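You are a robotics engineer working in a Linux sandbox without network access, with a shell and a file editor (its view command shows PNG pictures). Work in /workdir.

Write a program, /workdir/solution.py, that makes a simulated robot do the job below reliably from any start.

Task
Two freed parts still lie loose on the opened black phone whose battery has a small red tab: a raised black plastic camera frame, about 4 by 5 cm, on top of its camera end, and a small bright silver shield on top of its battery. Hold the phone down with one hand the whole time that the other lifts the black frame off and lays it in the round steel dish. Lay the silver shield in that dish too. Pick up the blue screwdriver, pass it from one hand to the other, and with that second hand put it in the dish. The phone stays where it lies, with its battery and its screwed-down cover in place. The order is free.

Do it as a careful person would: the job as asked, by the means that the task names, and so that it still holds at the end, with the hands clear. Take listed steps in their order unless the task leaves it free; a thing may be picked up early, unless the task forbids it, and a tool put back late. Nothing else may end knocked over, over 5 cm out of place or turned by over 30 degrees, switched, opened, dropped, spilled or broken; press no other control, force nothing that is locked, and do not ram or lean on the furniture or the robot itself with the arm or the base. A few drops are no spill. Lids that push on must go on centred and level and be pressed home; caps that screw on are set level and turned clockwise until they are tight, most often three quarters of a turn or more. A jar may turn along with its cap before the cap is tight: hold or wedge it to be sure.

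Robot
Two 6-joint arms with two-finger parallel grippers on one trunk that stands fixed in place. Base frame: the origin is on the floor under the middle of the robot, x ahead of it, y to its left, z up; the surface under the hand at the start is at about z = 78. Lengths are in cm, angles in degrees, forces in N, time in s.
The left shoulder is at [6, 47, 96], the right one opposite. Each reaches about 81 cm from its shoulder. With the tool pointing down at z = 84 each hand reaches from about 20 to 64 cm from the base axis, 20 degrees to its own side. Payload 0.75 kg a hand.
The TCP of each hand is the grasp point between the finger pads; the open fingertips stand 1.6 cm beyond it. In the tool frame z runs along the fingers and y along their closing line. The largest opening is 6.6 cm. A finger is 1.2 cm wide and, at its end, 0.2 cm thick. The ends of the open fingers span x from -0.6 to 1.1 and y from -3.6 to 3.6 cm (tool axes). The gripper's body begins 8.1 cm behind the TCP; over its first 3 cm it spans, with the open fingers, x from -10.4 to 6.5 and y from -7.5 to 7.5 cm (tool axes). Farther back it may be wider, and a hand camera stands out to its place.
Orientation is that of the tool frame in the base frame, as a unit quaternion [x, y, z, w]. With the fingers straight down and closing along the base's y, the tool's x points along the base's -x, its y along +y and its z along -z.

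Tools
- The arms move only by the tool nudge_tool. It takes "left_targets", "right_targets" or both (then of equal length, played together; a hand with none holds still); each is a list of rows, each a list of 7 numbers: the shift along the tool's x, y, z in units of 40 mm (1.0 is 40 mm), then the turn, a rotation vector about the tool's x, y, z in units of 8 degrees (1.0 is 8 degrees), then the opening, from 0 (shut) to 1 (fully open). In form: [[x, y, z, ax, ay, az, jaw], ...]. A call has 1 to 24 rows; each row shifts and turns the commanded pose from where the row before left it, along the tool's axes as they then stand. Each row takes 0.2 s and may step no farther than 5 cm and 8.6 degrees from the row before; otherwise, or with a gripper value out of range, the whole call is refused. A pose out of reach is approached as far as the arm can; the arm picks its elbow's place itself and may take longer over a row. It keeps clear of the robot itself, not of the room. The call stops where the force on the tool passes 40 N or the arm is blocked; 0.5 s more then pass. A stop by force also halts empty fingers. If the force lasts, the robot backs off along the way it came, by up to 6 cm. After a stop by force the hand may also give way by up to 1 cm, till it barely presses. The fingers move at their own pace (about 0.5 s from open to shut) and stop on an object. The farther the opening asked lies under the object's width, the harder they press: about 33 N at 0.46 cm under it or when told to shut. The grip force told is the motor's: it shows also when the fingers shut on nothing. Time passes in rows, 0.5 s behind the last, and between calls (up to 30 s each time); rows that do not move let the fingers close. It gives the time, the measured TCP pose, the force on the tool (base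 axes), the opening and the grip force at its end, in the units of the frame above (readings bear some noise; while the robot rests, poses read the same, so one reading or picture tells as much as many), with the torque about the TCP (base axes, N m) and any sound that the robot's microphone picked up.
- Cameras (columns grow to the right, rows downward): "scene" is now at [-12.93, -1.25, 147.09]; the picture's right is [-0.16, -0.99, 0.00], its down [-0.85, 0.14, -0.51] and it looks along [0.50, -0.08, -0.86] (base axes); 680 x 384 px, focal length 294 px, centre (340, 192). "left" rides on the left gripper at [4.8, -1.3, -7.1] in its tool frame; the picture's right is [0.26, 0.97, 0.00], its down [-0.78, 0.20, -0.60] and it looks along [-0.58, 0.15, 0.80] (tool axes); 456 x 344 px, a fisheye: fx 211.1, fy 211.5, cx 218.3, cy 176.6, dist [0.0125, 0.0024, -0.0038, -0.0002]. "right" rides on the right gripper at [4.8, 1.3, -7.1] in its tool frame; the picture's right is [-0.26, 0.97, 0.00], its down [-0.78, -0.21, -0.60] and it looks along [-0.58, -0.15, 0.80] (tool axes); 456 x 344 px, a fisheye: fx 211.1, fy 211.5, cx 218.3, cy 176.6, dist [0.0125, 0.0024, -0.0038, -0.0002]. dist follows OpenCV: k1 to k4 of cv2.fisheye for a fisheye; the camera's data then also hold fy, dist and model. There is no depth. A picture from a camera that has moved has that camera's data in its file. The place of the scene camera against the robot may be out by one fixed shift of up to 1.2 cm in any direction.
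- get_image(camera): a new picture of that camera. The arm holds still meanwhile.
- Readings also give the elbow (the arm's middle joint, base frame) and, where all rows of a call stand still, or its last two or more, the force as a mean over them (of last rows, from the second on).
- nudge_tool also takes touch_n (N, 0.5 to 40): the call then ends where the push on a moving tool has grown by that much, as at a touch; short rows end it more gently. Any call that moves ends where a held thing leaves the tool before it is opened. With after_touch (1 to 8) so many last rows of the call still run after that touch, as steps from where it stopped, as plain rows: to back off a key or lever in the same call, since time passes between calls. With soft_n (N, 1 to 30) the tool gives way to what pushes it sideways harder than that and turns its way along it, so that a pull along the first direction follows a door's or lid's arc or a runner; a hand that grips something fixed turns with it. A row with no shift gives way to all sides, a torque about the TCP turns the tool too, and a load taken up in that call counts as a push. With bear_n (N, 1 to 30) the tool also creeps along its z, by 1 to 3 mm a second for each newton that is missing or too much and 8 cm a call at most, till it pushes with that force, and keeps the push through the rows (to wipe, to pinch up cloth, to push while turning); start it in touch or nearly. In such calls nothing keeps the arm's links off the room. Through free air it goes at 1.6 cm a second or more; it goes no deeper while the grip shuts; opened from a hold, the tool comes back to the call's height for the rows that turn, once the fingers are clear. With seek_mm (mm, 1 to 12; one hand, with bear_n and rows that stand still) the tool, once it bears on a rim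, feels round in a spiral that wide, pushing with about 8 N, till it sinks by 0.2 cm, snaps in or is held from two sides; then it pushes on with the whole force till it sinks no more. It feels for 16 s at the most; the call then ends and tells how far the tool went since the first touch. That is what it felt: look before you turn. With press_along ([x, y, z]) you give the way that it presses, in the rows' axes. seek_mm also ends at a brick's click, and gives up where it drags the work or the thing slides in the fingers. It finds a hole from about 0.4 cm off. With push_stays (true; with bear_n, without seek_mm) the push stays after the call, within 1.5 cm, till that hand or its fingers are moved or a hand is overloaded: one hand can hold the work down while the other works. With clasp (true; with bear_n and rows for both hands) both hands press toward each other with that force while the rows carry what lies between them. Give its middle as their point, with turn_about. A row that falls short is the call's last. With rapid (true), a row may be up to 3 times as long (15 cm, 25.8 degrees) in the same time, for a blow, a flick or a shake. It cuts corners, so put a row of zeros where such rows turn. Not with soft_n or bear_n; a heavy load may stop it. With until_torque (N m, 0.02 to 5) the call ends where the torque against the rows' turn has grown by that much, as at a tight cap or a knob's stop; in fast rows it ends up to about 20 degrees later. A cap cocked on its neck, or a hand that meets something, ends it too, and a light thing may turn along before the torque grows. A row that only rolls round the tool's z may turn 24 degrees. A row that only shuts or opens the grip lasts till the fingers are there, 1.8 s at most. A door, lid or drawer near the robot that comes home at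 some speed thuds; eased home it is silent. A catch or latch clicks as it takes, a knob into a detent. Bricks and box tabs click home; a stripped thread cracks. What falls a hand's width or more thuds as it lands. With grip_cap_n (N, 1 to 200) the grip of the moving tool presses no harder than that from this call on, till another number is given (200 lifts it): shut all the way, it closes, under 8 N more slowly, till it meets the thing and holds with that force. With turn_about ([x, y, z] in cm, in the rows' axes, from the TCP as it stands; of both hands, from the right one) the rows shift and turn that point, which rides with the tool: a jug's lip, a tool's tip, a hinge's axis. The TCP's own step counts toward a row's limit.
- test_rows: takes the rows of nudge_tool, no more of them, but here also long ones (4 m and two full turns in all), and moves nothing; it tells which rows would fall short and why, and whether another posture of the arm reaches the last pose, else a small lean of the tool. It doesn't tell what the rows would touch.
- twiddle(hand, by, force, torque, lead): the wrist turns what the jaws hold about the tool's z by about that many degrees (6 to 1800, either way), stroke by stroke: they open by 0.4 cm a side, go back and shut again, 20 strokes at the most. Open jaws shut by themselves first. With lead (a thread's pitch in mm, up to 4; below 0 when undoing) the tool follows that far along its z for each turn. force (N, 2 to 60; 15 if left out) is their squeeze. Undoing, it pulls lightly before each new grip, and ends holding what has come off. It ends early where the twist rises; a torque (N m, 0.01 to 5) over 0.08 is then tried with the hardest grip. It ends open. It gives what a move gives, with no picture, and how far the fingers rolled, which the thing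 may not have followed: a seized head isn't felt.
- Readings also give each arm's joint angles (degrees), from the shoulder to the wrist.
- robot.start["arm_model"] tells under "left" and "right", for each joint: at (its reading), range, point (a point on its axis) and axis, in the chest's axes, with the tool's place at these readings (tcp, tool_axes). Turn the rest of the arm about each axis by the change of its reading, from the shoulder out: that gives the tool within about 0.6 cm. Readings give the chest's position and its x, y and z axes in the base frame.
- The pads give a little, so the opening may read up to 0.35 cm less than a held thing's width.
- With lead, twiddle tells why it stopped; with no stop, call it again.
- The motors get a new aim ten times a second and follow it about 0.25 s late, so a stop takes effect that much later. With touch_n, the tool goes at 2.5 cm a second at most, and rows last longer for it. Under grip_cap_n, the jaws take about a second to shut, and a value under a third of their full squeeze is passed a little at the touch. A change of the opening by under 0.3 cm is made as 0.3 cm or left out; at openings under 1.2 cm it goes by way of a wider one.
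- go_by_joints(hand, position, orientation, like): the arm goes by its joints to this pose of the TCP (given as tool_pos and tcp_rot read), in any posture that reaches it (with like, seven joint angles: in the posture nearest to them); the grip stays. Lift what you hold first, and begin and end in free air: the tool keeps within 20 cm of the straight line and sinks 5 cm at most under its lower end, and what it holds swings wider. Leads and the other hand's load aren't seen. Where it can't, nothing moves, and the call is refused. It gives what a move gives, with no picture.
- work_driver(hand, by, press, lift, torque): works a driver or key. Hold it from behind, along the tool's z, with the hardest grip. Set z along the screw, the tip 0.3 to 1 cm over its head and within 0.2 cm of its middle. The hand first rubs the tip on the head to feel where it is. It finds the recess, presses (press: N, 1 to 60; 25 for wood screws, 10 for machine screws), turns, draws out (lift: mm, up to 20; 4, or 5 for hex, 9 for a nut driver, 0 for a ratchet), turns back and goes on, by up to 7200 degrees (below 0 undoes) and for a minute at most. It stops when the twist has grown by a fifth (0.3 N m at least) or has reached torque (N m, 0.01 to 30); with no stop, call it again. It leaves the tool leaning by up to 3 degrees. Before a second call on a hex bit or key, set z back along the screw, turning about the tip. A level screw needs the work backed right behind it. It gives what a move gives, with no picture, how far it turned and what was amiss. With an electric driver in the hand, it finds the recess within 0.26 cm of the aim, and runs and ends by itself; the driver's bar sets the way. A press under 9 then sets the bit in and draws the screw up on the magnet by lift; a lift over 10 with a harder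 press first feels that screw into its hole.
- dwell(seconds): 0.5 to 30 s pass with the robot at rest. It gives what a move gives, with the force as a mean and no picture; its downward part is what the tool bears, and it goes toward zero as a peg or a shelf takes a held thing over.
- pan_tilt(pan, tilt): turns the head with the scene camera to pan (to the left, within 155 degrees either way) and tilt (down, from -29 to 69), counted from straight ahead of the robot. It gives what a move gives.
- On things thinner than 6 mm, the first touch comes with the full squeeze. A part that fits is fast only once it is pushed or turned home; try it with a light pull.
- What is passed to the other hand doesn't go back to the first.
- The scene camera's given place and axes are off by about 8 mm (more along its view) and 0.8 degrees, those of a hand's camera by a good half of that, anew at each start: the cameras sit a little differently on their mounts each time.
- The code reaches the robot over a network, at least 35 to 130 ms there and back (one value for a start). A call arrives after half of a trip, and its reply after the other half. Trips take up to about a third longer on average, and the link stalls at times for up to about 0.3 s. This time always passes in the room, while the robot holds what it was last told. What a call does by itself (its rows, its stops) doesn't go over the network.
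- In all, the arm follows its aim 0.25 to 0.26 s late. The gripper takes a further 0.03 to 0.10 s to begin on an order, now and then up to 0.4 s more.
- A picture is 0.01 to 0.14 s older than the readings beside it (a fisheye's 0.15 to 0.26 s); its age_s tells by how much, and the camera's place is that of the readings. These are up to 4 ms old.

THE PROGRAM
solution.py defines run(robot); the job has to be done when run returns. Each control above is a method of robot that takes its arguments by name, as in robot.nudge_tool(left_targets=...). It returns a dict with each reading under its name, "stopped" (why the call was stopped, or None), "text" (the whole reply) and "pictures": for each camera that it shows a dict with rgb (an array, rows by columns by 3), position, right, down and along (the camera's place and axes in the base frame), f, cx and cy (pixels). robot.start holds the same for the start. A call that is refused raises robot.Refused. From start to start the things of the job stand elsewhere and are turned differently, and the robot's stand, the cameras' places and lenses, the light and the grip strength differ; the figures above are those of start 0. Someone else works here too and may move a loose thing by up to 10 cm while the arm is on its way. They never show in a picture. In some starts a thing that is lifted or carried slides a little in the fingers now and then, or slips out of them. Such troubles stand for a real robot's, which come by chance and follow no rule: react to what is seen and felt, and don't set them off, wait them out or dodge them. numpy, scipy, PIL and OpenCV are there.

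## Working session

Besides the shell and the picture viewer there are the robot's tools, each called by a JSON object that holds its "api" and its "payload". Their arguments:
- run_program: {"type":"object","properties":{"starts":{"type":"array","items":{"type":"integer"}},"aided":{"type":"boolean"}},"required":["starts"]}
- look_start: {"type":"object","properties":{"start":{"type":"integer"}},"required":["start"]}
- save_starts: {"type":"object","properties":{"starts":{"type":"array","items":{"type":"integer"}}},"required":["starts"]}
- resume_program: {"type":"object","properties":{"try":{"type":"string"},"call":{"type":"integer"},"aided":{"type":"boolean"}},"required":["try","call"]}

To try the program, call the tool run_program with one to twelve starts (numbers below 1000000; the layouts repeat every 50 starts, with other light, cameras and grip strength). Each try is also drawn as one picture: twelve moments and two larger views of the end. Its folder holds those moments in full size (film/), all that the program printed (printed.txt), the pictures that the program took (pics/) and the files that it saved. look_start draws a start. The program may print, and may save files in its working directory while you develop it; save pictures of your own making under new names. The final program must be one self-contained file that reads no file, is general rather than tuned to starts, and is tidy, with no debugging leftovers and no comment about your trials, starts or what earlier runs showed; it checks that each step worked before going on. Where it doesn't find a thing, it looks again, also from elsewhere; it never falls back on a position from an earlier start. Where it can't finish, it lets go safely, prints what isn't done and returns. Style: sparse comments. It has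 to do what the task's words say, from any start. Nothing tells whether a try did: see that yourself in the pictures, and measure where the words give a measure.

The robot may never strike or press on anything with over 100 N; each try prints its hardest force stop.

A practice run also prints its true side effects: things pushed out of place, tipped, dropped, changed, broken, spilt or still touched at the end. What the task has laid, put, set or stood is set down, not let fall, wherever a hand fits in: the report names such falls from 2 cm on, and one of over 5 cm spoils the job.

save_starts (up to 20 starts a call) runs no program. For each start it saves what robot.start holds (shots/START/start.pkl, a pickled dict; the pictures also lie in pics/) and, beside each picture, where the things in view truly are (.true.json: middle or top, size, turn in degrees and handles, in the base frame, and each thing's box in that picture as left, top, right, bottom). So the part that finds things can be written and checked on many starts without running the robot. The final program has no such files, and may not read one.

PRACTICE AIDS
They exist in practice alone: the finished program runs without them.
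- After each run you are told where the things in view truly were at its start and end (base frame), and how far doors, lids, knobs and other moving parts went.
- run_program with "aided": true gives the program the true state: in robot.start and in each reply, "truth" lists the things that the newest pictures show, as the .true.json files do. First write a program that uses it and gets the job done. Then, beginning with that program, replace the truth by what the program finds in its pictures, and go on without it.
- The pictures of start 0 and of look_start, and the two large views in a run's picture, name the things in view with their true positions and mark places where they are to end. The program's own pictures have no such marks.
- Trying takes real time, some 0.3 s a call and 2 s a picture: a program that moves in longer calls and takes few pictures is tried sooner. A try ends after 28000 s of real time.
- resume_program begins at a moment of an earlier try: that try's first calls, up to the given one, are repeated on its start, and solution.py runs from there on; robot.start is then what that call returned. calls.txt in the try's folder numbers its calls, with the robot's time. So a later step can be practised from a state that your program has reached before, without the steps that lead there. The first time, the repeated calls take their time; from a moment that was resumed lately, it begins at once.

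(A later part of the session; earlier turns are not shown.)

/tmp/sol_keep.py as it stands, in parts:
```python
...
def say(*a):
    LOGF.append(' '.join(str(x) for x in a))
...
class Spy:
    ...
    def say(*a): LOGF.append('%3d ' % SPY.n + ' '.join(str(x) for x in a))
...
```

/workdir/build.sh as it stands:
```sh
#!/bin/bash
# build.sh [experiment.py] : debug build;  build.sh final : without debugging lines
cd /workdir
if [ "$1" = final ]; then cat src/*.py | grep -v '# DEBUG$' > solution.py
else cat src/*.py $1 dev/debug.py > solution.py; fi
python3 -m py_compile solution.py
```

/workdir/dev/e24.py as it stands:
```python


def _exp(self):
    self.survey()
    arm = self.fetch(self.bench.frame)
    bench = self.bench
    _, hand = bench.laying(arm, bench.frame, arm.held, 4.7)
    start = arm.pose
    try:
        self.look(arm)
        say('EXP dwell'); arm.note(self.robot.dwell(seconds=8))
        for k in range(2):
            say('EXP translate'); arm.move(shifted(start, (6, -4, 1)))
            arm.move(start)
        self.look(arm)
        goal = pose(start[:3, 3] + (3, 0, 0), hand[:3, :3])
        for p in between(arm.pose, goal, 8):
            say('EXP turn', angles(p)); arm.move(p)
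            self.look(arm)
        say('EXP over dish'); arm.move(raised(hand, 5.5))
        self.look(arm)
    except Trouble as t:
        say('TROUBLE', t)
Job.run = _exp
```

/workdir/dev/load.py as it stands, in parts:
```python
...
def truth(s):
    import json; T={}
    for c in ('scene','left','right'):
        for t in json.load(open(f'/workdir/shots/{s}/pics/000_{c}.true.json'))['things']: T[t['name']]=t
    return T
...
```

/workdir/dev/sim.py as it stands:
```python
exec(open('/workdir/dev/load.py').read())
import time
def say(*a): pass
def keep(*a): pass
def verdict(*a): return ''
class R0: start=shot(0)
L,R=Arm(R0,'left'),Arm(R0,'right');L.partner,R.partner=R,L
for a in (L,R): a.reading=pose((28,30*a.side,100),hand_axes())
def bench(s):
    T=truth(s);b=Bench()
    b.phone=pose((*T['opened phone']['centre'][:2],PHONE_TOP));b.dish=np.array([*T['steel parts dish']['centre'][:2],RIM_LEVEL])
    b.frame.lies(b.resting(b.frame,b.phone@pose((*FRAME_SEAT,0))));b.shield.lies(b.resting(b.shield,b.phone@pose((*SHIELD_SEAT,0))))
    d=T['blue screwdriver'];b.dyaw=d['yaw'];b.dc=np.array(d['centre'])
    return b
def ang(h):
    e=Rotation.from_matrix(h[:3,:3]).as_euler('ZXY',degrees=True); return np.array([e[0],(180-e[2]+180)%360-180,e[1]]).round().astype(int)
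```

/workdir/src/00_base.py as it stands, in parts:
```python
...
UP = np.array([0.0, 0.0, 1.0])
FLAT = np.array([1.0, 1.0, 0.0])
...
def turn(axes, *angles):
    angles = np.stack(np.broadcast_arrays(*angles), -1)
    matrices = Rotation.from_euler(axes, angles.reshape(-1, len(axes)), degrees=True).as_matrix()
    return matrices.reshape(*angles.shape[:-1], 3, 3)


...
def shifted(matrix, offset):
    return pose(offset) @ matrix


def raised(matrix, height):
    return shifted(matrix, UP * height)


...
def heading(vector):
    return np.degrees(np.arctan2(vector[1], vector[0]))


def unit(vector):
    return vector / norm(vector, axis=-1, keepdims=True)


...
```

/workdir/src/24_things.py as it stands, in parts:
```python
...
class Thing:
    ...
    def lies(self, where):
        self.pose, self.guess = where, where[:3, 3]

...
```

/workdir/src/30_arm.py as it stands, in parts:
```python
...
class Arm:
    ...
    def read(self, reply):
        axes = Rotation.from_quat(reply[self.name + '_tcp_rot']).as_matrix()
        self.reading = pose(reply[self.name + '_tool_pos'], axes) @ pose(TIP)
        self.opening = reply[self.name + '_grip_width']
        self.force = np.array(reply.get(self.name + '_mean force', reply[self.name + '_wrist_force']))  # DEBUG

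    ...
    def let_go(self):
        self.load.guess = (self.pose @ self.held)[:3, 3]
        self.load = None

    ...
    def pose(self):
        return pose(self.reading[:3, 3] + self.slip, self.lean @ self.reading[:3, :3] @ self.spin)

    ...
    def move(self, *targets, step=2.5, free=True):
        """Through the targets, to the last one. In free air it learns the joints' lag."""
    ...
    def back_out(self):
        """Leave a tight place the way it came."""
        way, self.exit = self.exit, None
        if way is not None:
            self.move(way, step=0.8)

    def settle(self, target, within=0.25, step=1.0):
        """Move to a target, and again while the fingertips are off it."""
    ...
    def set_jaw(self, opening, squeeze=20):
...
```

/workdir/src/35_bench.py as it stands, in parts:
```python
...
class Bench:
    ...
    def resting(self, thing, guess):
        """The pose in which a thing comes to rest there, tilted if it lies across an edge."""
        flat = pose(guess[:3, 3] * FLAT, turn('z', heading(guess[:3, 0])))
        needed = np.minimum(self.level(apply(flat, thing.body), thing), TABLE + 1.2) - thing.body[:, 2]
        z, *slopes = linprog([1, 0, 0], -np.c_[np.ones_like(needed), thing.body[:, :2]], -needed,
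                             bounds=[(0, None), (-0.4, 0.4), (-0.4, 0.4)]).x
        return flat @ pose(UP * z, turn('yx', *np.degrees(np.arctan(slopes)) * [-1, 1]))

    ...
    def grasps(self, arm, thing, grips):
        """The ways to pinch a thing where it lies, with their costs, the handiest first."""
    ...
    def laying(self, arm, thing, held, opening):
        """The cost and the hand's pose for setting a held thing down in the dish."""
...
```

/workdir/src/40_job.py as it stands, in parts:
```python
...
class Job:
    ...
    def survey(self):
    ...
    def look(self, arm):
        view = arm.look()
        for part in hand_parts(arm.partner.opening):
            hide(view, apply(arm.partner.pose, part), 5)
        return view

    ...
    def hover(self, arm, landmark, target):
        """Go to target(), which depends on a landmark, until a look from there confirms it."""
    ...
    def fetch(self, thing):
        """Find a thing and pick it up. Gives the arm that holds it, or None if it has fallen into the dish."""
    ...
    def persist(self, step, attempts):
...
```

```bash
cd /workdir && for s in 0 35; do sed -n '/jaw .* 0 [3-5]/,$p' runs/044_start$s/log.txt | cut -c1-150 | grep -v pic; done; sed -n 38,48p runs/044_start0/calls.txt;  sed -n 38,43p runs/043_start0/calls.txt
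```

```text
 39 jaw left 0 3.94
 40 move left to [41.19 10.03 84.61] off [-0.15  0.09 -0.49] 0.5 F [-2.47  2.72 -8.42] w 3.96 effort 0.04
 42 EXP dwell
 43 EXP translate
 44 move left to [47.04  6.12 85.12] off [-0.08  0.08 -0.08] 0.2 F [-22.74  21.2   -2.53] w 3.94 effort 2.68
 45 move left to [41.04 10.12 84.12] off [-0.08  0.03 -0.15] 0.3 F [ 16.56 -15.89  -2.26] w 3.94 effort 0.04
 45 EXP translate
 46 move left to [47.04  6.12 85.12] off [ 0.   -0.05 -0.1 ] 0.0 F [-22.7   21.12  -2.56] w 3.94 effort 2.68
 47    [call 47] nudge_tool stopped in row 8 (left hand): the held thing left the tool; the commanded pose is now the measured one
 47 TROUBLE the black frame slipped out of the left hand
 39 jaw right 0 3.96
 40 move right to [47.13 -1.21 84.98] off [-0.1  -0.12 -0.97] 1.0 F [-0.67 -1.48 -8.03] w 3.95 effort 0.64
 42 EXP dwell
 43 EXP translate
 44 move right to [53.03 -5.33 85.01] off [ 0.06  0.16 -0.17] 0.5 F [-16.91 -19.58   0.54] w 3.95 effort 0.98
 45 move right to [47.03 -1.33 84.01] off [ 0.01 -0.08 -0.26] 0.5 F [11.07 14.83 -3.61] w 3.95 effort 0.65
 45 EXP translate
 46 move right to [53.03 -5.33 85.01] off [-0.12  0.02 -0.42] 0.3 F [-13.74 -15.47  -0.5 ] w 3.95 effort 0.98
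 47 move right to [47.03 -1.33 84.01] off [-0.24 -0.21 -0.31] 0.7 F [ 5.07  6.3  -5.3 ] w 3.95 effort 0.65
 49 EXP turn [ 4 30 -1]
 50 move right to [47.18 -1.48 83.77] off [-0.13 -0.14 -0.46] 0.9 F [15.55 23.71 -3.94] w 3.95 effort 0.45
 52 EXP turn [ 6 31 -1]
 53 move right to [47.59 -1.46 83.81] off [-0.13  0.06 -0.22] 0.3 F [15.46 23.78 -3.69] w 3.95 effort 0.33
 55 EXP turn [ 9 32 -1]
 56 move right to [47.99 -1.44 83.84] off [-0.06  0.01 -0.26] 0.2 F [15.22 22.83 -4.25] w 3.95 effort 0.23
 58 EXP turn [11 32 -1]
 59 move right to [48.4  -1.42 83.87] off [-0.   -0.15 -0.12] 0.4 F [14.67 22.59 -3.89] w 3.95 effort 0.16
 61 EXP turn [14 33  0]
 62 move right to [48.81 -1.39 83.91] off [-0.09 -0.06 -0.02] 0.1 F [14.31 21.33 -3.99] w 3.95 effort 0.11
 64 EXP turn [17 34  0]
 65 move right to [49.22 -1.37 83.94] off [-0.01 -0.11 -0.07] 0.2 F [12.65 19.09 -4.23] w 3.95 effort 0.07
 67 EXP turn [19 34  0]
 68 move right to [49.62 -1.35 83.98] off [ 0.03 -0.04  0.  ] 0.3 F [15.15 20.91 -4.52] w 3.95 effort 0.05
 70 EXP turn [22 35  0]
 71 move right to [50.03 -1.33 84.01] off [0.07 0.1  0.01] 0.2 F [14.84 20.19 -4.19] w 3.95 effort 0.04
 73 EXP over dish
 74 move right to [ 61.74 -12.15  85.1 ] off [-0.04  0.02  0.62] 0.6 F [-19.82 -13.96  -0.17] w 3.95 effort 0.17
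38 62.0 s nudge_tool
39 63.4 s nudge_tool
40 66.0 s nudge_tool
41 67.3 s dwell
42 67.4 s get_image
43 76.0 s dwell
44 78.2 s nudge_tool
45 80.3 s nudge_tool
46 82.5 s nudge_tool
47 85.8 s nudge_tool
38 62.3 s nudge_tool
39 63.7 s nudge_tool
40 66.3 s nudge_tool
41 69.8 s nudge_tool
42 71.3 s dwell
43 73.0 s nudge_tool
```

```bash
cd /workdir && cat dev/h17.py; cat dev/load.py; ls shots | tr '\n' ' '
```

```text
exec(open('/workdir/dev/sim.py').read())
J=Job.__new__(Job);J.arms=(L,R);J.holder=J.taker=None
for s in map(int,sys.argv[1:]):
    b=J.bench=bench(s);S=b.shield;t0=time.time()
    b.frame.lies(b.resting(b.frame,pose(b.dish+(-2,1,0),turn('z',-40))))
    out=f'{s} ph {b.phone[:2,3]} dish {b.dish[:2].round()} '
    for arm in J.pickers(S):
        c,g=b.picking(arm,S,S.grips,lambda held,w:b.laying(arm,S,held,w+0.7)[0])
        if g is None: out+=f'| {arm.name} -';continue
        hand=b.pinch(S,g)[0];held=inv(hand)@S.pose;lc,lh=b.laying(arm,S,held,g.width+.7)
        out+=f'| {arm.name[0]} {c:.1f} x{g.x} {g.yaw} p{g.pitch} e{arm.effort(hand):.1f} lay {ang(lh)} tilt {np.degrees(np.arccos(min(1,(lh@held)[2,2]))):.0f} '
    print(out,f'{time.time()-t0:.0f}s',flush=True)
import glob,pickle,sys
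def code(upto='99'):
    return ''.join(open(f).read() for f in sorted(glob.glob('/workdir/src/*.py')) if f.split('/')[-1][:2]<=upto)
exec(code(),globals())
np.set_printoptions(precision=2, suppress=True, linewidth=200)
sys.path.append('/workdir'); from mont import mont
def rd(r,h): return pose(r[h+'_tool_pos'],Rotation.from_quat(r[h+'_tcp_rot']).as_matrix())@pose(TIP)
def shot(s): return pickle.load(open(f'/workdir/shots/{s}/start.pkl','rb'))
def truth(s):
    import json; T={}
    for c in ('scene','left','right'):
        for t in json.load(open(f'/workdir/shots/{s}/pics/000_{c}.true.json'))['things']: T[t['name']]=t
    return T
def u8(a): return (np.clip(a,0,1)*255).astype(np.uint8)[...,::-1].copy() if a.ndim==3 else cv2.cvtColor((np.clip(a,0,1)*255).astype(np.uint8),cv2.COLOR_GRAY2BGR)
0 1 10 11 12 13 14 15 16 17 18 19 2 20 21 22 23 24 25 26 27 28 29 3 30 31 32 33 34 35 36 37 38 39 4 5 6 7 8 9 
```

```bash
cd /workdir && cat dev/sim.py; cat > dev/h19.py <<'E'
exec(open('/workdir/dev/sim.py').read())
rng=np.random.default_rng(0)
name=sys.argv[1]; res=[]
for s in range(0,40,int(sys.argv[2])):
    b=bench(s);T=getattr(b,name)
    for rep in range(3):
        for t in b.things: t.pose=None
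        r=rng.uniform(0.5,2.4 if name=='frame' else 3.5 if name=='shield' else 1.2);a=rng.uniform(0,6.28)
        T.lies(b.resting(T,pose(b.dish+(r*np.cos(a),r*np.sin(a),0),turn('z',rng.uniform(0,360)))))
        out=f'{s} dish {b.dish[:2].round()} off {(T.guess-b.dish)[:2].round(1)} yaw {heading(T.pose[:3,0]):.0f} ';ok=[]
        for arm in (L,R):
            g=next(b.grasps(arm,T,T.grips),None)
            ok.append(g is not None)
            out+=f'| {arm.name[0]} '+('-' if g is None else f'{g[0]:.1f} x{g[1].x} {g[1].yaw} p{g[1].pitch} o{g[1].opening:.1f} ')
        res.append(ok+[any(ok)])
        if len(sys.argv)>3: print(out,flush=True)
print(np.mean(res,0))
E
export OMP_NUM_THREADS=1; time python3 dev/h19.py frame 4 v
```

```text
exec(open('/workdir/dev/load.py').read())
import time
def say(*a): pass
def keep(*a): pass
def verdict(*a): return ''
class R0: start=shot(0)
L,R=Arm(R0,'left'),Arm(R0,'right');L.partner,R.partner=R,L
for a in (L,R): a.reading=pose((28,30*a.side,100),hand_axes())
def bench(s):
    T=truth(s);b=Bench()
    b.phone=pose((*T['opened phone']['centre'][:2],PHONE_TOP));b.dish=np.array([*T['steel parts dish']['centre'][:2],RIM_LEVEL])
    b.frame.lies(b.resting(b.frame,b.phone@pose((*FRAME_SEAT,0))));b.shield.lies(b.resting(b.shield,b.phone@pose((*SHIELD_SEAT,0))))
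    d=T['blue screwdriver'];b.dyaw=d['yaw'];b.dc=np.array(d['centre'])
    return b
def ang(h):
    e=Rotation.from_matrix(h[:3,:3]).as_euler('ZXY',degrees=True); return np.array([e[0],(180-e[2]+180)%360-180,e[1]]).round().astype(int)
0 dish [54.  1.] off [-0.2  1.7] yaw 15 | l -| r -
0 dish [54.  1.] off [ 0.2 -0.5] yaw -31 | l 4.4 x0 0 p30 o4.7 | r -
0 dish [54.  1.] off [-0.2 -1.6] yaw -164 | l 6.9 x0 270 p-30 o6.6 | r -
4 dish [56. -2.] off [ 0.9 -2.1] yaw 1 | l -| r -
4 dish [56. -2.] off [2.1 0.4] yaw -97 | l -| r -
4 dish [56. -2.] off [ 0.5 -0.6] yaw -165 | l -| r 5.9 x0 0 p-30 o4.7 
8 dish [57.  9.] off [-0.9  0.5] yaw 10 | l 4.4 x1 180 p-25 o5.8 | r -
8 dish [57.  9.] off [-0.4 -0.6] yaw -127 | l 5.5 x0 90 p20 o6.4 | r -
8 dish [57.  9.] off [-1.2  1.1] yaw -1 | l 4.1 x1 180 p-20 o5.8 | r -
12 dish [59. -6.] off [-0.9 -2.2] yaw -126 | l -| r -
12 dish [59. -6.] off [-1.4  1.2] yaw 49 | l -| r -
12 dish [59. -6.] off [-1.8 -0.3] yaw 112 | l -| r -
16 dish [60.  2.] off [ 1.1 -0.9] yaw -24 | l -| r -
16 dish [60.  2.] off [-1.1 -0.5] yaw 116 | l -| r -
16 dish [60.  2.] off [-0.9  1.4] yaw 141 | l -| r -
20 dish [59. 10.] off [0.3 2.2] yaw -136 | l -| r -
20 dish [59. 10.] off [ 0.3 -0.6] yaw -77 | l 4.1 x0 180 p-30 o5.8 | r -
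20 dish [59. 10.] off [ 0.7 -0.7] yaw 21 | l 6.7 x0 90 p-25 o6.6 | r -
24 dish [57.  3.] off [0.7 0.9] yaw 162 | l -| r -
24 dish [57.  3.] off [0.2 2. ] yaw 19 | l -| r -
24 dish [57.  3.] off [0.4 1.2] yaw 33 | l -| r -
28 dish [58. -0.] off [-0.5  1.5] yaw -118 | l -| r -
28 dish [58. -0.] off [ 0.8 -0.3] yaw 131 | l -| r -
28 dish [58. -0.] off [-0.5 -0.5] yaw -26 | l -| r -
32 dish [59.  3.] off [ 1.3 -0.4] yaw 180 | l -| r -
32 dish [59.  3.] off [-1.  -0.9] yaw -2 | l -| r -
32 dish [59.  3.] off [-2.2  0.6] yaw -87 | l -| r -
36 dish [61.  2.] off [-1.4 -0.3] yaw -77 | l -| r -
36 dish [61.  2.] off [-0.1 -1.3] yaw -104 | l -| r -
36 dish [61.  2.] off [1.7 1.5] yaw -98 | l -| r -
[0.23 0.03 0.27]
real	0m3.276s
user	0m3.171s
sys	0m0.048s
```

```bash
cd /workdir && cat > dev/e25.py <<'E'


def _drop(self, arm, z):
    bench, thing, opening = self.bench, arm.load, arm.width + 0.7
    _, hand = bench.laying(arm, thing, arm.held, opening)
    over_dish = shifted(raised(hand, 5.5), -bench.dish)
    self.hover(arm, self.fix_on_dish, lambda: shifted(over_dish, bench.dish))
    _, hand = bench.laying(arm, thing, arm.held, opening)
    hand = raised(hand, z - (hand @ arm.held)[2, 3])
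    arm.settle(hand)
    self.look(arm)
    say('EXP drop', thing.name, (arm.pose @ arm.held)[:3, 3], [(k, v['centre']) for k, v in SPY.truth.items() if k in ('camera frame', 'shield can')])
    arm.let_go(); arm.set_jaw(opening + 0.5)
    arm.exit = raised(arm.pose, 3); arm.back_out()

def _exp(self):
    self.survey()
    k = {3: 0, 5: 1, 7: 2}[STARTS[round(self.robot.start['left_tool_pos'][2], 2)]]
    for thing, z in ((self.bench.frame, (83.3, 82.6, 83.9)[k]), (self.bench.shield, (86, 87.5, 84.5)[k])):
        self.persist(lambda: _drop(self, self.fetch(thing), z), 4)
        self.persist(self.tidy_up, 3)
Job.run = _exp
E
python3 - <<'E' >> dev/e25.py
import pickle
print('STARTS =', {round(float(pickle.load(open(f'/workdir/shots/{s}/start.pkl','rb'))['left_tool_pos'][2]),2):s for s in (3,5,7)})
E
tail -1 dev/e25.py; ./build.sh dev/e25.py
```

```text
STARTS = {111.16: 3, 105.82: 5, 111.01: 7}
```

{"api": "run_program", "payload": {"starts": [3,5,7], "aided": true}}

```text
start 3: the program ran to its end; ended at 153 s after 89 calls; force stops 0; side effects: none; picture: runs/045_start3/film.png
truly, at the start (base frame, cm): opened phone middle [36.0, 10.0, 78.4], turned -90.0 degrees; camera frame middle [40.9, 9.5, 78.9], turned -90.0 degrees; steel parts dish middle [60.4, 5.6, 80.1], turned -67.0 degrees; shield can middle [34.5, 10.0, 78.8], turned -90.0 degrees; blue screwdriver middle [29.8, -6.5, 78.5], turned -84.0 degrees; phone battery middle [35.1, 10.0, 78.5], turned -90.0 degrees; board cover middle [41.1, 10.0, 78.6], turned -90.0 degrees
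truly, at the end (base frame, cm): opened phone middle [36.1, 10.1, 78.4], turned -90.0 degrees; camera frame middle [58.4, 6.9, 78.6], turned -115.0 degrees; steel parts dish middle [60.4, 5.6, 80.1], turned -67.0 degrees; shield can middle [60.5, 5.6, 78.9], turned -117.0 degrees; blue screwdriver middle [29.8, -6.5, 78.5], turned -84.0 degrees; phone battery middle [35.2, 10.1, 78.5], turned -90.0 degrees; board cover middle [41.2, 10.1, 78.6], turned -90.0 degrees
truly, parts that move: charger switch turns from -9 (shut) to 9 (open) degrees: -9 at the start, -9 to -9 on the way, -9 at the end; heater knob turns from 0 (shut) to 120 (open) degrees: 0 at the start, 0 to 0 on the way, 0 at the end; phone power button slides from 0 (shut) to 1 (open) mm: -0 at the start, -0 to -0 on the way, -0 at the end

start 5: the program crashed; ended at 160 s after 100 calls; force stops 0; side effects: camera frame was let fall 4 cm into its place; picture: runs/045_start5/film.png
truly, at the start (base frame, cm): opened phone middle [36.0, 5.0, 78.4], turned -90.0 degrees; camera frame middle [40.9, 4.5, 78.9], turned -90.0 degrees; steel parts dish middle [57.2, 5.4, 80.1], turned -105.0 degrees; shield can middle [34.5, 5.0, 78.8], turned -90.0 degrees; blue screwdriver middle [44.7, -8.2, 78.5], turned 11.0 degrees; phone battery middle [35.1, 5.0, 78.5], turned -90.0 degrees; board cover middle [41.1, 5.0, 78.6], turned -90.0 degrees; small plastic cup middle [70.5, -16.0, 80.0], turned -90.0 degrees
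truly, at the end (base frame, cm): opened phone middle [36.2, 4.8, 78.4], turned -90.0 degrees; camera frame middle [55.0, 7.0, 78.6], turned -111.0 degrees; steel parts dish middle [57.2, 5.4, 80.1], turned -105.0 degrees; shield can middle [55.8, 5.4, 78.9], turned -110.0 degrees; blue screwdriver middle [44.7, -8.2, 78.5], turned 11.0 degrees; phone screw middle [42.8, 1.8, 78.6], turned -90.0 degrees; board cover middle [41.3, 4.9, 78.6], turned -90.0 degrees; usb plug middle [71.1, 15.0, 79.1], turned -90.0 degrees; phone battery middle [35.3, 4.8, 78.5], turned -90.0 degrees; charger switch middle [74.8, 15.0, 82.0], turned to -9.0 degrees (shut -9.0, open 9.0); customer's board middle [75.0, 1.0, 78.1], turned -90.0 degrees; bench charger middle [77.1, 15.0, 79.8], turned -90.0 degrees; customer's battery middle [75.0, -8.5, 78.2], turned -84.0 degrees; small plastic cup middle [70.5, -16.0, 80.0], turned -90.0 degrees; cracked screen glass middle [90.5, 2.0, 78.2], turned -98.0 degrees; sponge middle [77.0, -25.5, 79.6]
truly, parts that move: charger switch turns from -9 (shut) to 9 (open) degrees: -9 at the start, -9 to -9 on the way, -9 at the end; phone power button slides from 0 (shut) to 1 (open) mm: -0 at the start, -0 to -0 on the way, -0 at the end
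Trouble: the silver shield slipped out of the left hand.
Trouble: the silver shield slipped out of the left hand.
Traceback (most recent call last):
  File "solution.py", line 1606, in run
    _run(SPY)
    ~~~~^^^^^
  File "solution.py", line 1545, in run
    Job(robot).run()
    ~~~~~~~~~~~~~~^^
  File "solution.py", line 1565, in _exp
    self.persist(lambda: _drop(self, self.fetch(thing), z), 4)
    ~~~~~~~~~~~~^^^^^^^^^^^^^^^^^^^^^^^^^^^^^^^^^^^^^^^^^^^^^^
  File "solution.py", line 1531, in persist
    return step()
  File "solution.py", line 1565, in <lambda>
    self.persist(lambda: _drop(self, self.fetch(thing), z), 4)
                         ~~~~~^^^^^^^^^^^^^^^^^^^^^^^^^^^^
  File "solution.py", line 1549, in _drop
    bench, thing, opening = self.bench, arm.load, arm.width + 0.7
                                        ^^^^^^^^
AttributeError: 'NoneType' object has no attribute 'load'

start 7: the program ran to its end; ended at 141 s after 83 calls; force stops 0; side effects: camera frame was let fall 3 cm into its place; picture: runs/045_start7/film.png
truly, at the start (base frame, cm): opened phone middle [36.0, 10.0, 78.4], turned -90.0 degrees; camera frame middle [40.9, 9.5, 78.9], turned -90.0 degrees; steel parts dish middle [54.5, -0.5, 80.1], turned 165.0 degrees; shield can middle [34.5, 10.0, 78.8], turned -90.0 degrees; blue screwdriver middle [36.3, -1.3, 78.5], turned -39.0 degrees; phone battery middle [35.1, 10.0, 78.5], turned -90.0 degrees; board cover middle [41.1, 10.0, 78.6], turned -90.0 degrees; small plastic cup middle [70.5, -11.0, 80.0], turned -90.0 degrees
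truly, at the end (base frame, cm): opened phone middle [36.1, 9.4, 78.4], turned -91.0 degrees; camera frame middle [53.0, 0.4, 78.6], turned -124.0 degrees; steel parts dish middle [54.5, -0.5, 80.1], turned 165.0 degrees; shield can middle [54.5, -0.6, 78.9], turned -140.0 degrees; blue screwdriver middle [36.3, -1.3, 78.5], turned -39.0 degrees; phone battery middle [35.2, 9.4, 78.5], turned -91.0 degrees; board cover middle [41.2, 9.3, 78.6], turned -91.0 degrees
truly, parts that move: charger switch turns from -9 (shut) to 9 (open) degrees: -9 at the start, -9 to -9 on the way, -9 at the end; heater knob turns from 0 (shut) to 120 (open) degrees: 0 at the start, 0 to 0 on the way, 0 at the end; phone power button slides from 0 (shut) to 1 (open) mm: -0 at the start, -0 to -0 on the way, -0 at the end
```

```bash
cd /workdir && grep -H -E "EXP|TROUBLE|lay " runs/045_start*/log.txt | cut -c1-230
```

```text
runs/045_start3/log.txt: 46 EXP drop black frame [58.24  6.83 83.26] [('camera frame', [57.9, 6.8, 83.3]), ('shield can', [34.6, 10.0, 78.8])]
runs/045_start3/log.txt: 86 EXP drop silver shield [60.11  5.78 86.27] [('camera frame', [58.4, 6.9, 78.6]), ('shield can', [60.5, 5.5, 86.5])]
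runs/045_start5/log.txt: 46 EXP drop black frame [54.62  6.8  82.56] [('camera frame', [54.4, 7.1, 82.7]), ('shield can', [34.6, 5.0, 78.8])]
runs/045_start5/log.txt: 72 TROUBLE the silver shield slipped out of the left hand
runs/045_start5/log.txt: 95 TROUBLE the silver shield slipped out of the left hand
runs/045_start7/log.txt: 46 EXP drop black frame [52.91  0.87 83.73] [('camera frame', [52.6, 0.6, 83.7]), ('shield can', [34.7, 9.9, 78.8])]
runs/045_start7/log.txt: 80 EXP drop silver shield [54.09 -0.37 84.63] [('camera frame', [53.0, 0.4, 78.6]), ('shield can', [54.6, -0.7, 84.8])]
```

```bash
cd /workdir && cat dev/moved.py; python3 dev/moved.py 028 029 031 043 2>&1 | cut -c1-220 | grep -i dish | head -20; grep -l "dish has moved" runs/0[2-4]*/log.txt; grep -h "dish quality" runs/043*/log.txt | awk '{print $4,$5}' | sort -n | awk '{a[NR]=$0} END{for(i=1;i<=NR;i+=int(NR/16)) printf "%s; ",a[i]}'
```

```text
import pickle,glob,sys,numpy as np
for f in sorted(sum((glob.glob(f'/workdir/runs/{p}*/kept.pkl') for p in sys.argv[1:]),[])):
    K=pickle.load(open(f,'rb')); out=[]
    for n in ('steel parts dish','opened phone','blue screwdriver'):
        last=None
        for i,k in enumerate(K):
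            t=k.get('truth',{}).get(n)
            if not t: continue
            c=np.array(t['centre'])
            if last is not None and np.hypot(*(c-last)[:2])>1.5 and (n!='blue screwdriver' or max(c[2],last[2])<78.7): out.append(f'{n[:6]} pic{i}/{len(K)} {last[:2]}->{c[:2]}')
            last=c
    if out: print(f.split('/')[-2],out)
0.48 0.32; 0.64 0.5; 0.72 0.79; 0.76 0.86; 0.78 1.0; 0.81 0.98; 0.84 1.0; 0.86 0.9; 0.87 1.0; 0.88 1.0; 0.89 0.98; 0.9 1.0; 0.91 0.96; 0.92 0.98; 0.94 0.98; 0.95 1.0; 0.97 1.0; 
```

```bash
cd /workdir && python3 dev/moved.py 028 029 031 043 2>&1 | cut -c1-220; for r in 043_start30 043_start34; do grep -E "pic |grasp|jaw .* 0 |dish q" runs/$r/log.txt | head -22 | cut -c1-100| tr '\n' ';'; echo; done
```

```text
028_start9 ['blue s pic31/45 [ 34.7 -10.1]->[40.7 -7.6]']
029_start4 ['steel  pic2/51 [56.4 -1.9]->[54.  -8.5]', 'blue s pic28/51 [ 33.7 -11.7]->[36.7 -7.4]']
029_start7 ['steel  pic2/49 [54.5 -0.5]->[60.6  2.4]']
031_start17 ['blue s pic36/50 [27.  -4.1]->[27.7 -2.7]']
031_start20 ['blue s pic25/41 [31.6  0.5]->[38.3 -3.9]']
031_start24 ['blue s pic23/37 [27.4 -5.7]->[ 29.1 -11.7]']
031_start26 ['steel  pic2/39 [54.4 -0.2]->[46.8 -6.6]']
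031_start27 ['steel  pic2/86 [55.9 -3.4]->[63.1 -3.7]']
043_start29 ['blue s pic25/40 [24.1  2.8]->[26.5 -4.9]']
043_start30 ['steel  pic2/45 [65.1  8.1]->[68.9  2.1]']
043_start32 ['blue s pic26/41 [39.7 -2.8]->[42.7 -7.7]']
043_start34 ['steel  pic2/37 [58.9 -4.7]->[53.5 -9.6]']
043_start39 ['blue s pic3/47 [26.3 -3.2]->[34.7 -6. ]']
  4 pic 0 scene;  8 pic 1 left; 11 pic 2 left; 11 dish quality 0.48 0.32 dz 1.45 [-0.99 11.1   0.91]; 11 dish quality 0.72 0.79 dz -0.17 [ 0.31  2.18 -0.25]; 15 pic 3 right; 18 pic 4 right; 19 jaw right 0 0.0; 23 grasp left black frame 9.0 Grasp(x=1, yaw=0, pitch=10, width=4.0, opening=5.8, way_out=array([0.; 26 pic 5 left; 29 pic 6 left; 33 pic 7 left; 38 pic 8 left; 40 jaw left 0 3.88; 44 pic 9 left; 44 dish quality 0.89 0.88 dz -0.27 [ 1.17  1.15 -1.37]; 47 pic 10 left; 47 dish quality 0.91 0.93 dz 0.17 [ 0.06 -0.16 -0.08]; 51 pic 11 left; 55 pic 12 left; 55 dish quality 0.92 0.9 dz -0.15 [-0.11  0.25  0.12]; 62 pic 13 left;
  4 pic 0 scene;  8 pic 1 right; 11 pic 2 right; 11 dish quality 0.54 1.0 dz -0.28 [ 1.29  1.17 -0.89]; 11 dish quality 0.96 1.0 dz -0.33 [ 1.57  1.49 -1.08]; 15 pic 3 left; 18 pic 4 left; 19 jaw left 0 0.0; 23 grasp right black frame 1.8 Grasp(x=0, yaw=0, pitch=10, width=4.0, opening=5.8, way_out=array([0; 26 pic 5 right; 29 pic 6 right; 32 pic 7 right; 37 pic 8 right; 39 jaw right 0 3.95; 43 pic 9 right; 43 dish quality 0.98 0.98 dz -0.15 [-1.33  0.08  0.23]; 46 pic 10 right; 46 dish quality 0.92 0.98 dz -0.01 [ 0.49 -0.09 -0.13]; 50 pic 11 right; 54 pic 12 right; 54 dish quality 0.97 1.0 dz -0.12 [-0.09  0.23  0.02]; 61 pic 13 right;
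```

```bash
cd /workdir && (cat dev/e24.py; echo "Frame.squeeze = 20") > dev/e26.py && ./build.sh dev/e26.py
```

```text
(no output)
```

{"api": "run_program", "payload": {"starts": [0,39], "aided": true}}

```text
start 0: the program ran to its end; ended at 110 s after 77 calls; force stops 0; side effects: phone is still touched; camera bezel is still touched; picture: runs/046_start0/film.png
truly, at the start (base frame, cm): opened phone middle [36.0, 10.0, 78.4], turned -90.0 degrees; camera frame middle [40.9, 9.5, 78.9], turned -90.0 degrees; steel parts dish middle [53.9, 0.9, 80.1], turned -1.0 degrees; shield can middle [34.5, 10.0, 78.8], turned -90.0 degrees; blue screwdriver middle [36.1, -3.0, 78.5], turned 166.0 degrees; phone battery middle [35.1, 10.0, 78.5], turned -90.0 degrees; board cover middle [41.1, 10.0, 78.6], turned -90.0 degrees
truly, at the end (base frame, cm): opened phone middle [36.2, 9.8, 78.4], turned -91.0 degrees; camera frame middle [51.9, 2.4, 85.1], turned -124.0 degrees; steel parts dish middle [53.9, 0.9, 80.1], turned -1.0 degrees; blue screwdriver middle [36.1, -3.0, 78.5], turned 166.0 degrees; phone battery middle [35.3, 9.9, 78.5], turned -91.0 degrees; board cover middle [41.3, 9.7, 78.6], turned -91.0 degrees; small plastic cup middle [70.5, -11.0, 80.0], turned -90.0 degrees; customer's battery middle [75.0, -3.5, 78.2], turned -84.0 degrees; usb plug middle [71.1, 20.0, 79.1], turned -90.0 degrees; charger switch middle [74.8, 20.0, 82.0], turned to -9.0 degrees (shut -9.0, open 9.0); bench charger middle [77.1, 20.0, 79.8], turned -90.0 degrees; sponge middle [77.0, -20.5, 79.6]; cracked screen glass middle [90.5, 7.0, 78.2], turned -98.0 degrees; heater knob middle [84.8, -19.2, 80.1], turned to 0.0 degrees (shut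 0.0, open 120.0); screen heating plate middle [93.0, -13.0, 80.9], turned -90.0 degrees
truly, parts that move: phone power button slides from 0 (shut) to 1 (open) mm: -0 at the start, -0 to -0 on the way, -0 at the end; heater knob turns from 0 (shut) to 120 (open) degrees: 0 at the start, 0 to 0 on the way, 0 at the end; charger switch turns from -9 (shut) to 9 (open) degrees: -9 at the start, -9 to -9 on the way, -9 at the end

start 39: the program ran to its end; ended at 110 s after 76 calls; force stops 0; side effects: phone is still touched; camera bezel is still touched; picture: runs/046_start39/film.png
truly, at the start (base frame, cm): opened phone middle [36.0, 5.0, 78.4], turned -90.0 degrees; camera frame middle [40.9, 4.5, 78.9], turned -90.0 degrees; steel parts dish middle [56.2, -3.8, 80.1], turned -164.0 degrees; shield can middle [34.5, 5.0, 78.8], turned -90.0 degrees; blue screwdriver middle [26.3, -3.2, 78.5], turned -114.0 degrees; phone battery middle [35.1, 5.0, 78.5], turned -90.0 degrees; board cover middle [41.1, 5.0, 78.6], turned -90.0 degrees; small plastic cup middle [70.5, -16.0, 80.0], turned -90.0 degrees
truly, at the end (base frame, cm): opened phone middle [36.1, 4.9, 78.4], turned -91.0 degrees; camera frame middle [53.2, -1.7, 84.7], turned -125.0 degrees; steel parts dish middle [56.2, -3.8, 80.1], turned -164.0 degrees; blue screwdriver middle [26.3, -3.2, 78.5], turned -114.0 degrees; phone battery middle [35.2, 4.9, 78.5], turned -91.0 degrees; board cover middle [41.2, 4.8, 78.6], turned -91.0 degrees; small plastic cup middle [70.5, -16.0, 80.0], turned -90.0 degrees; customer's board middle [75.0, 1.0, 78.1], turned -90.0 degrees; customer's battery middle [75.0, -8.5, 78.2], turned -84.0 degrees; usb plug middle [71.1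, 15.0, 79.1], turned -90.0 degrees; charger switch middle [74.8, 15.0, 82.0], turned to -9.0 degrees (shut -9.0, open 9.0); bench charger middle [77.1, 15.0, 79.8], turned -90.0 degrees; sponge middle [77.0, -25.5, 79.6]; cracked screen glass middle [90.5, 2.0, 78.2], turned -98.0 degrees; heater knob middle [84.8, -24.2, 80.1], turned to 0.0 degrees (shut 0.0, open 120.0); screen heating plate middle [93.0, -18.0, 80.9], turned -90.0 degrees
truly, parts that move: heater knob turns from 0 (shut) to 120 (open) degrees: 0 at the start, 0 to 0 on the way, 0 at the end; charger switch turns from -9 (shut) to 9 (open) degrees: -9 at the start, -9 to -9 on the way, -9 at the end; phone power button slides from 0 (shut) to 1 (open) mm: -0 at the start, -0 to -0 on the way, -0 at the end
```

```bash
cd /workdir && cat dev/e21.py dev/e22.py; for r in runs/0{1,2,3}*_start*; do f=$r/solution.py; [ -f $f ] && echo "$(basename $r | cut -c1-3) $(grep -oE "'black frame', FRAME_SHAPE, [0-9.]+, [0-9]+|Frame.squeeze *= *[0-9]+|'silver shield', SHIELD_SHAPE, [0-9.]+, [0-9]+|Shield.squeeze *= *[0-9]+" $f | sed 's/.*SHAPE, //' | tr '\n' '|')"; done | uniq | tr '\n' ' '
```

```text
def run(robot):
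    job = Job(robot)
    b = job.bench
    job.survey()
    spot = job.survey_driver()
    for arm in job.arms:
        job.park(arm.partner)
        job.visit(arm, spot)


def _only_shield(self):
    self.survey()
    self.bench.frame.lies(self.bench.resting(self.bench.frame, self.bench.phone @ pose((*FRAME_SEAT, 0))))
    self.persist(functools.partial(self.deliver, self.bench.shield), 3)
    self.persist(self.tidy_up, 3)
Job.run = _only_shield
010  011  012  013  014  015  016  017  018  019  020  021  022 0.4, 8|0.1, 5| 023 0.4, 8|0.1, 5| 024  025  026 0.4, 8|0.1, 5| 027 0.4, 8|0.1, 5| 028 0.4, 8|0.1, 6| 029 0.4, 8|0.1, 6| 030  031 0.4, 8|0.1, 6| 032  033 0.4, 8|0.1, 6| 034 0.4, 8|0.1, 6| 035 0.4, 8|0.1, 6| 036 0.4, 8|0.1, 6| 037 0.4, 8|0.1, 6| 038 0.4, 8|0.1, 6| 039 0.4, 8|0.1, 6| 
```

```bash
cd /workdir && cat > dev/e27.py <<'E'


def _exp(self):
    self.survey()
    bench = self.bench
    for thing, levels in ((bench.frame, (20, 8)), (bench.shield, (15, 6))):
        for squeeze in levels * 2:
            def go():
                thing.squeeze = squeeze
                arm = next((a for a in self.arms if a.load), None) or self.fetch(thing)
                if arm is None: return
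                arm.set_jaw(0, squeeze)
                base = pose(arm.place * FLAT + UP * 82.5, arm.pose[:3, :3])
                out = unit((arm.place - arm.shoulder) * FLAT)
                far = pose(base[:3, 3] + 3 * np.cross(UP, out) * -arm.side + UP, turn('z', -10 * arm.side) @ base[:3, :3] @ turn('y', -18 if thing is bench.frame else 15))
                for k in range(4):
                    say('EXP cycle', thing.name, squeeze, k)
                    arm.move(far); arm.move(base)
                say('EXP survived', thing.name, squeeze)
            try:
                go()
            except Trouble as t:
                say('EXP LOST', thing.name, squeeze, t)
                self.persist(self.recover, 2)
        self.persist(functools.partial(self.deliver, thing), 3)
        self.persist(self.tidy_up, 3)
Job.run = _exp
E
./build.sh dev/e27.py
```

```text
(no output)
```

{"api": "run_program", "payload": {"starts": [0,39,9,6,5,30], "aided": true}}

```text
start 0: the program ran to its end; ended at 533 s after 295 calls; force stops 0; side effects: none; picture: runs/047_start0/film.png
truly, at the start (base frame, cm): opened phone middle [36.0, 10.0, 78.4], turned -90.0 degrees; camera frame middle [40.9, 9.5, 78.9], turned -90.0 degrees; steel parts dish middle [53.9, 0.9, 80.1], turned -1.0 degrees; shield can middle [34.5, 10.0, 78.8], turned -90.0 degrees; blue screwdriver middle [36.1, -3.0, 78.5], turned 166.0 degrees; phone battery middle [35.1, 10.0, 78.5], turned -90.0 degrees; board cover middle [41.1, 10.0, 78.6], turned -90.0 degrees
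truly, at the end (base frame, cm): opened phone middle [35.9, 9.5, 78.4], turned -85.0 degrees; camera frame middle [38.4, 3.0, 78.2], turned -93.0 degrees; steel parts dish middle [54.0, 0.9, 80.1], turned -1.0 degrees; shield can middle [53.5, 0.8, 78.5], turned -118.0 degrees; blue screwdriver middle [36.0, -4.8, 78.5], turned 159.0 degrees; phone battery middle [35.0, 9.5, 78.5], turned -85.0 degrees; board cover middle [41.0, 10.0, 78.6], turned -85.0 degrees
truly, parts that move: phone power button slides from 0 (shut) to 1 (open) mm: -0 at the start, -0 to -0 on the way, -0 at the end; heater knob turns from 0 (shut) to 120 (open) degrees: 0 at the start, 0 to 0 on the way, 0 at the end; charger switch turns from -9 (shut) to 9 (open) degrees: -9 at the start, -9 to -9 on the way, -9 at the end
Trouble: the left hand missed the black frame (opening 0.36 cm).
Trouble: the left hand missed the black frame (opening 2.07 cm).
Trouble: no free way for the right hand.

start 39: the program ran to its end; ended at 445 s after 264 calls; force stops 0; side effects: none; picture: runs/047_start39/film.png
truly, at the start (base frame, cm): opened phone middle [36.0, 5.0, 78.4], turned -90.0 degrees; camera frame middle [40.9, 4.5, 78.9], turned -90.0 degrees; steel parts dish middle [56.2, -3.8, 80.1], turned -164.0 degrees; shield can middle [34.5, 5.0, 78.8], turned -90.0 degrees; blue screwdriver middle [26.3, -3.2, 78.5], turned -114.0 degrees; phone battery middle [35.1, 5.0, 78.5], turned -90.0 degrees; board cover middle [41.1, 5.0, 78.6], turned -90.0 degrees; small plastic cup middle [70.5, -16.0, 80.0], turned -90.0 degrees
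truly, at the end (base frame, cm): opened phone middle [36.2, 4.6, 78.4], turned -89.0 degrees; camera frame middle [54.7, -2.6, 78.6], turned -136.0 degrees; steel parts dish middle [56.2, -3.8, 80.1], turned -163.0 degrees; shield can middle [57.6, -3.6, 78.9], turned -147.0 degrees; blue screwdriver middle [26.3, -3.2, 78.5], turned -114.0 degrees; phone battery middle [35.3, 4.6, 78.5], turned -89.0 degrees; board cover middle [41.3, 4.7, 78.6], turned -89.0 degrees
truly, parts that move: heater knob turns from 0 (shut) to 120 (open) degrees: 0 at the start, 0 to 0 on the way, 0 at the end; charger switch turns from -9 (shut) to 9 (open) degrees: -9 at the start, -9 to -9 on the way, -9 at the end; phone power button slides from 0 (shut) to 1 (open) mm: -0 at the start, -0 to -0 on the way, -0 at the end
Trouble: the silver shield slipped out of the right hand.

start 9: the program ran to its end; ended at 346 s after 213 calls; force stops 0; side effects: none; picture: runs/047_start9/film.png
truly, at the start (base frame, cm): opened phone middle [36.0, 5.0, 78.4], turned -90.0 degrees; camera frame middle [40.9, 4.5, 78.9], turned -90.0 degrees; steel parts dish middle [55.9, 2.1, 80.1], turned -39.0 degrees; shield can middle [34.5, 5.0, 78.8], turned -90.0 degrees; blue screwdriver middle [34.7, -10.1, 78.5], turned -94.0 degrees; phone battery middle [35.1, 5.0, 78.5], turned -90.0 degrees; board cover middle [41.1, 5.0, 78.6], turned -90.0 degrees; small plastic cup middle [70.5, -16.0, 80.0], turned -90.0 degrees
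truly, at the end (base frame, cm): opened phone middle [36.1, 4.9, 78.4], turned -90.0 degrees; camera frame middle [53.8, 3.3, 78.6], turned -121.0 degrees; steel parts dish middle [55.9, 2.1, 80.1], turned -39.0 degrees; shield can middle [35.0, 4.5, 79.6], turned -88.0 degrees; blue screwdriver middle [34.7, -10.1, 78.5], turned -94.0 degrees; phone battery middle [35.2, 4.9, 78.5], turned -90.0 degrees; board cover middle [41.2, 4.9, 78.6], turned -90.0 degrees
truly, parts that move: charger switch turns from -9 (shut) to 9 (open) degrees: -9 at the start, -9 to -9 on the way, -9 at the end; phone power button slides from 0 (shut) to 1 (open) mm: -0 at the start, -0 to -0 on the way, -0 at the end; heater knob turns from 0 (shut) to 120 (open) degrees: 0 at the start, 0 to 0 on the way, 0 at the end

start 6: the program ran to its end; ended at 330 s after 182 calls; force stops 0; side effects: none; picture: runs/047_start6/film.png
truly, at the start (base frame, cm): opened phone middle [41.0, 10.0, 78.4], turned -90.0 degrees; camera frame middle [45.9, 9.5, 78.9], turned -90.0 degrees; steel parts dish middle [60.0, 4.7, 80.1], turned 101.0 degrees; shield can middle [39.5, 10.0, 78.8], turned -90.0 degrees; blue screwdriver middle [43.1, -8.5, 78.5], turned -52.0 degrees; phone battery middle [40.1, 10.0, 78.5], turned -90.0 degrees; board cover middle [46.1, 10.0, 78.6], turned -90.0 degrees
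truly, at the end (base frame, cm): opened phone middle [41.0, 9.3, 78.4], turned -88.0 degrees; camera frame middle [58.3, 5.6, 78.6], turned -118.0 degrees; steel parts dish middle [60.0, 4.7, 80.1], turned 101.0 degrees; shield can middle [62.2, 6.9, 78.5], turned -126.0 degrees; blue screwdriver middle [43.1, -8.5, 78.5], turned -52.0 degrees; phone battery middle [40.1, 9.3, 78.5], turned -88.0 degrees; board cover middle [46.1, 9.5, 78.6], turned -88.0 degrees
truly, parts that move: heater knob turns from 0 (shut) to 120 (open) degrees: 0 at the start, 0 to 0 on the way, 0 at the end; charger switch turns from -9 (shut) to 9 (open) degrees: -9 at the start, -9 to -9 on the way, -9 at the end; phone power button slides from 0 (shut) to 1 (open) mm: -0 at the start, -0 to -0 on the way, -0 at the end

start 5: the program ran to its end; ended at 380 s after 221 calls; force stops 0; side effects: camera bezel was dropped, not set down; camera frame was let fall 6 cm into its place; picture: runs/047_start5/film.png
truly, at the start (base frame, cm): opened phone middle [36.0, 5.0, 78.4], turned -90.0 degrees; camera frame middle [40.9, 4.5, 78.9], turned -90.0 degrees; steel parts dish middle [57.2, 5.4, 80.1], turned -105.0 degrees; shield can middle [34.5, 5.0, 78.8], turned -90.0 degrees; blue screwdriver middle [44.7, -8.2, 78.5], turned 11.0 degrees; phone battery middle [35.1, 5.0, 78.5], turned -90.0 degrees; board cover middle [41.1, 5.0, 78.6], turned -90.0 degrees; small plastic cup middle [70.5, -16.0, 80.0], turned -90.0 degrees
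truly, at the end (base frame, cm): opened phone middle [35.9, 4.6, 78.4], turned -89.0 degrees; camera frame middle [54.9, 6.4, 78.6], turned -119.0 degrees; steel parts dish middle [57.2, 5.4, 80.1], turned -105.0 degrees; shield can middle [53.8, 3.8, 78.7], turned 84.0 degrees; blue screwdriver middle [44.7, -8.2, 78.5], turned 11.0 degrees; phone screw middle [39.4, 7.8, 78.6], turned -89.0 degrees; phone screw middle [41.0, 7.8, 78.6], turned -89.0 degrees; phone battery middle [35.0, 4.6, 78.5], turned -89.0 degrees; board cover middle [41.0, 4.7, 78.6], turned -89.0 degrees
truly, parts that move: charger switch turns from -9 (shut) to 9 (open) degrees: -9 at the start, -9 to -9 on the way, -9 at the end; phone power button slides from 0 (shut) to 1 (open) mm: -0 at the start, -0 to -0 on the way, -0 at the end
Trouble: the black frame slipped out of the left hand.
Trouble: the silver shield slipped out of the left hand.
Trouble: the silver shield slipped out of the left hand.
Trouble: the silver shield slipped out of the left hand.

start 30: the program ran to its end; ended at 383 s after 219 calls; force stops 0; side effects: none; picture: runs/047_start30/film.png
truly, at the start (base frame, cm): opened phone middle [41.0, 10.0, 78.4], turned -90.0 degrees; camera frame middle [45.9, 9.5, 78.9], turned -90.0 degrees; steel parts dish middle [65.1, 8.1, 80.1], turned 21.0 degrees; shield can middle [39.5, 10.0, 78.8], turned -90.0 degrees; blue screwdriver middle [41.4, -8.0, 78.5], turned -47.0 degrees; phone battery middle [40.1, 10.0, 78.5], turned -90.0 degrees; board cover middle [46.1, 10.0, 78.6], turned -90.0 degrees
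truly, at the end (base frame, cm): opened phone middle [40.9, 9.2, 78.4], turned -89.0 degrees; camera frame middle [57.7, 5.9, 78.6], turned -51.0 degrees; steel parts dish middle [58.3, 5.5, 80.1], turned 24.0 degrees; shield can middle [55.4, 7.4, 78.8], turned -112.0 degrees; blue screwdriver middle [41.4, -8.0, 78.5], turned -47.0 degrees; phone battery middle [40.0, 9.2, 78.5], turned -89.0 degrees; board cover middle [46.0, 9.3, 78.6], turned -89.0 degrees
truly, parts that move: top bench drawer unit drawer slides from 0 (shut) to 273 (open) mm: 0 at the start, 0 to 0 on the way, 0 at the end; charger switch turns from -9 (shut) to 9 (open) degrees: -9 at the start, -9 to -9 on the way, -9 at the end; heater knob turns from 0 (shut) to 120 (open) degrees: 0 at the start, 0 to 0 on the way, 0 at the end; phone power button slides from 0 (shut) to 1 (open) mm: -0 at the start, -0 to -0 on the way, -0 at the end
Trouble: the silver shield slipped out of the left hand.
```

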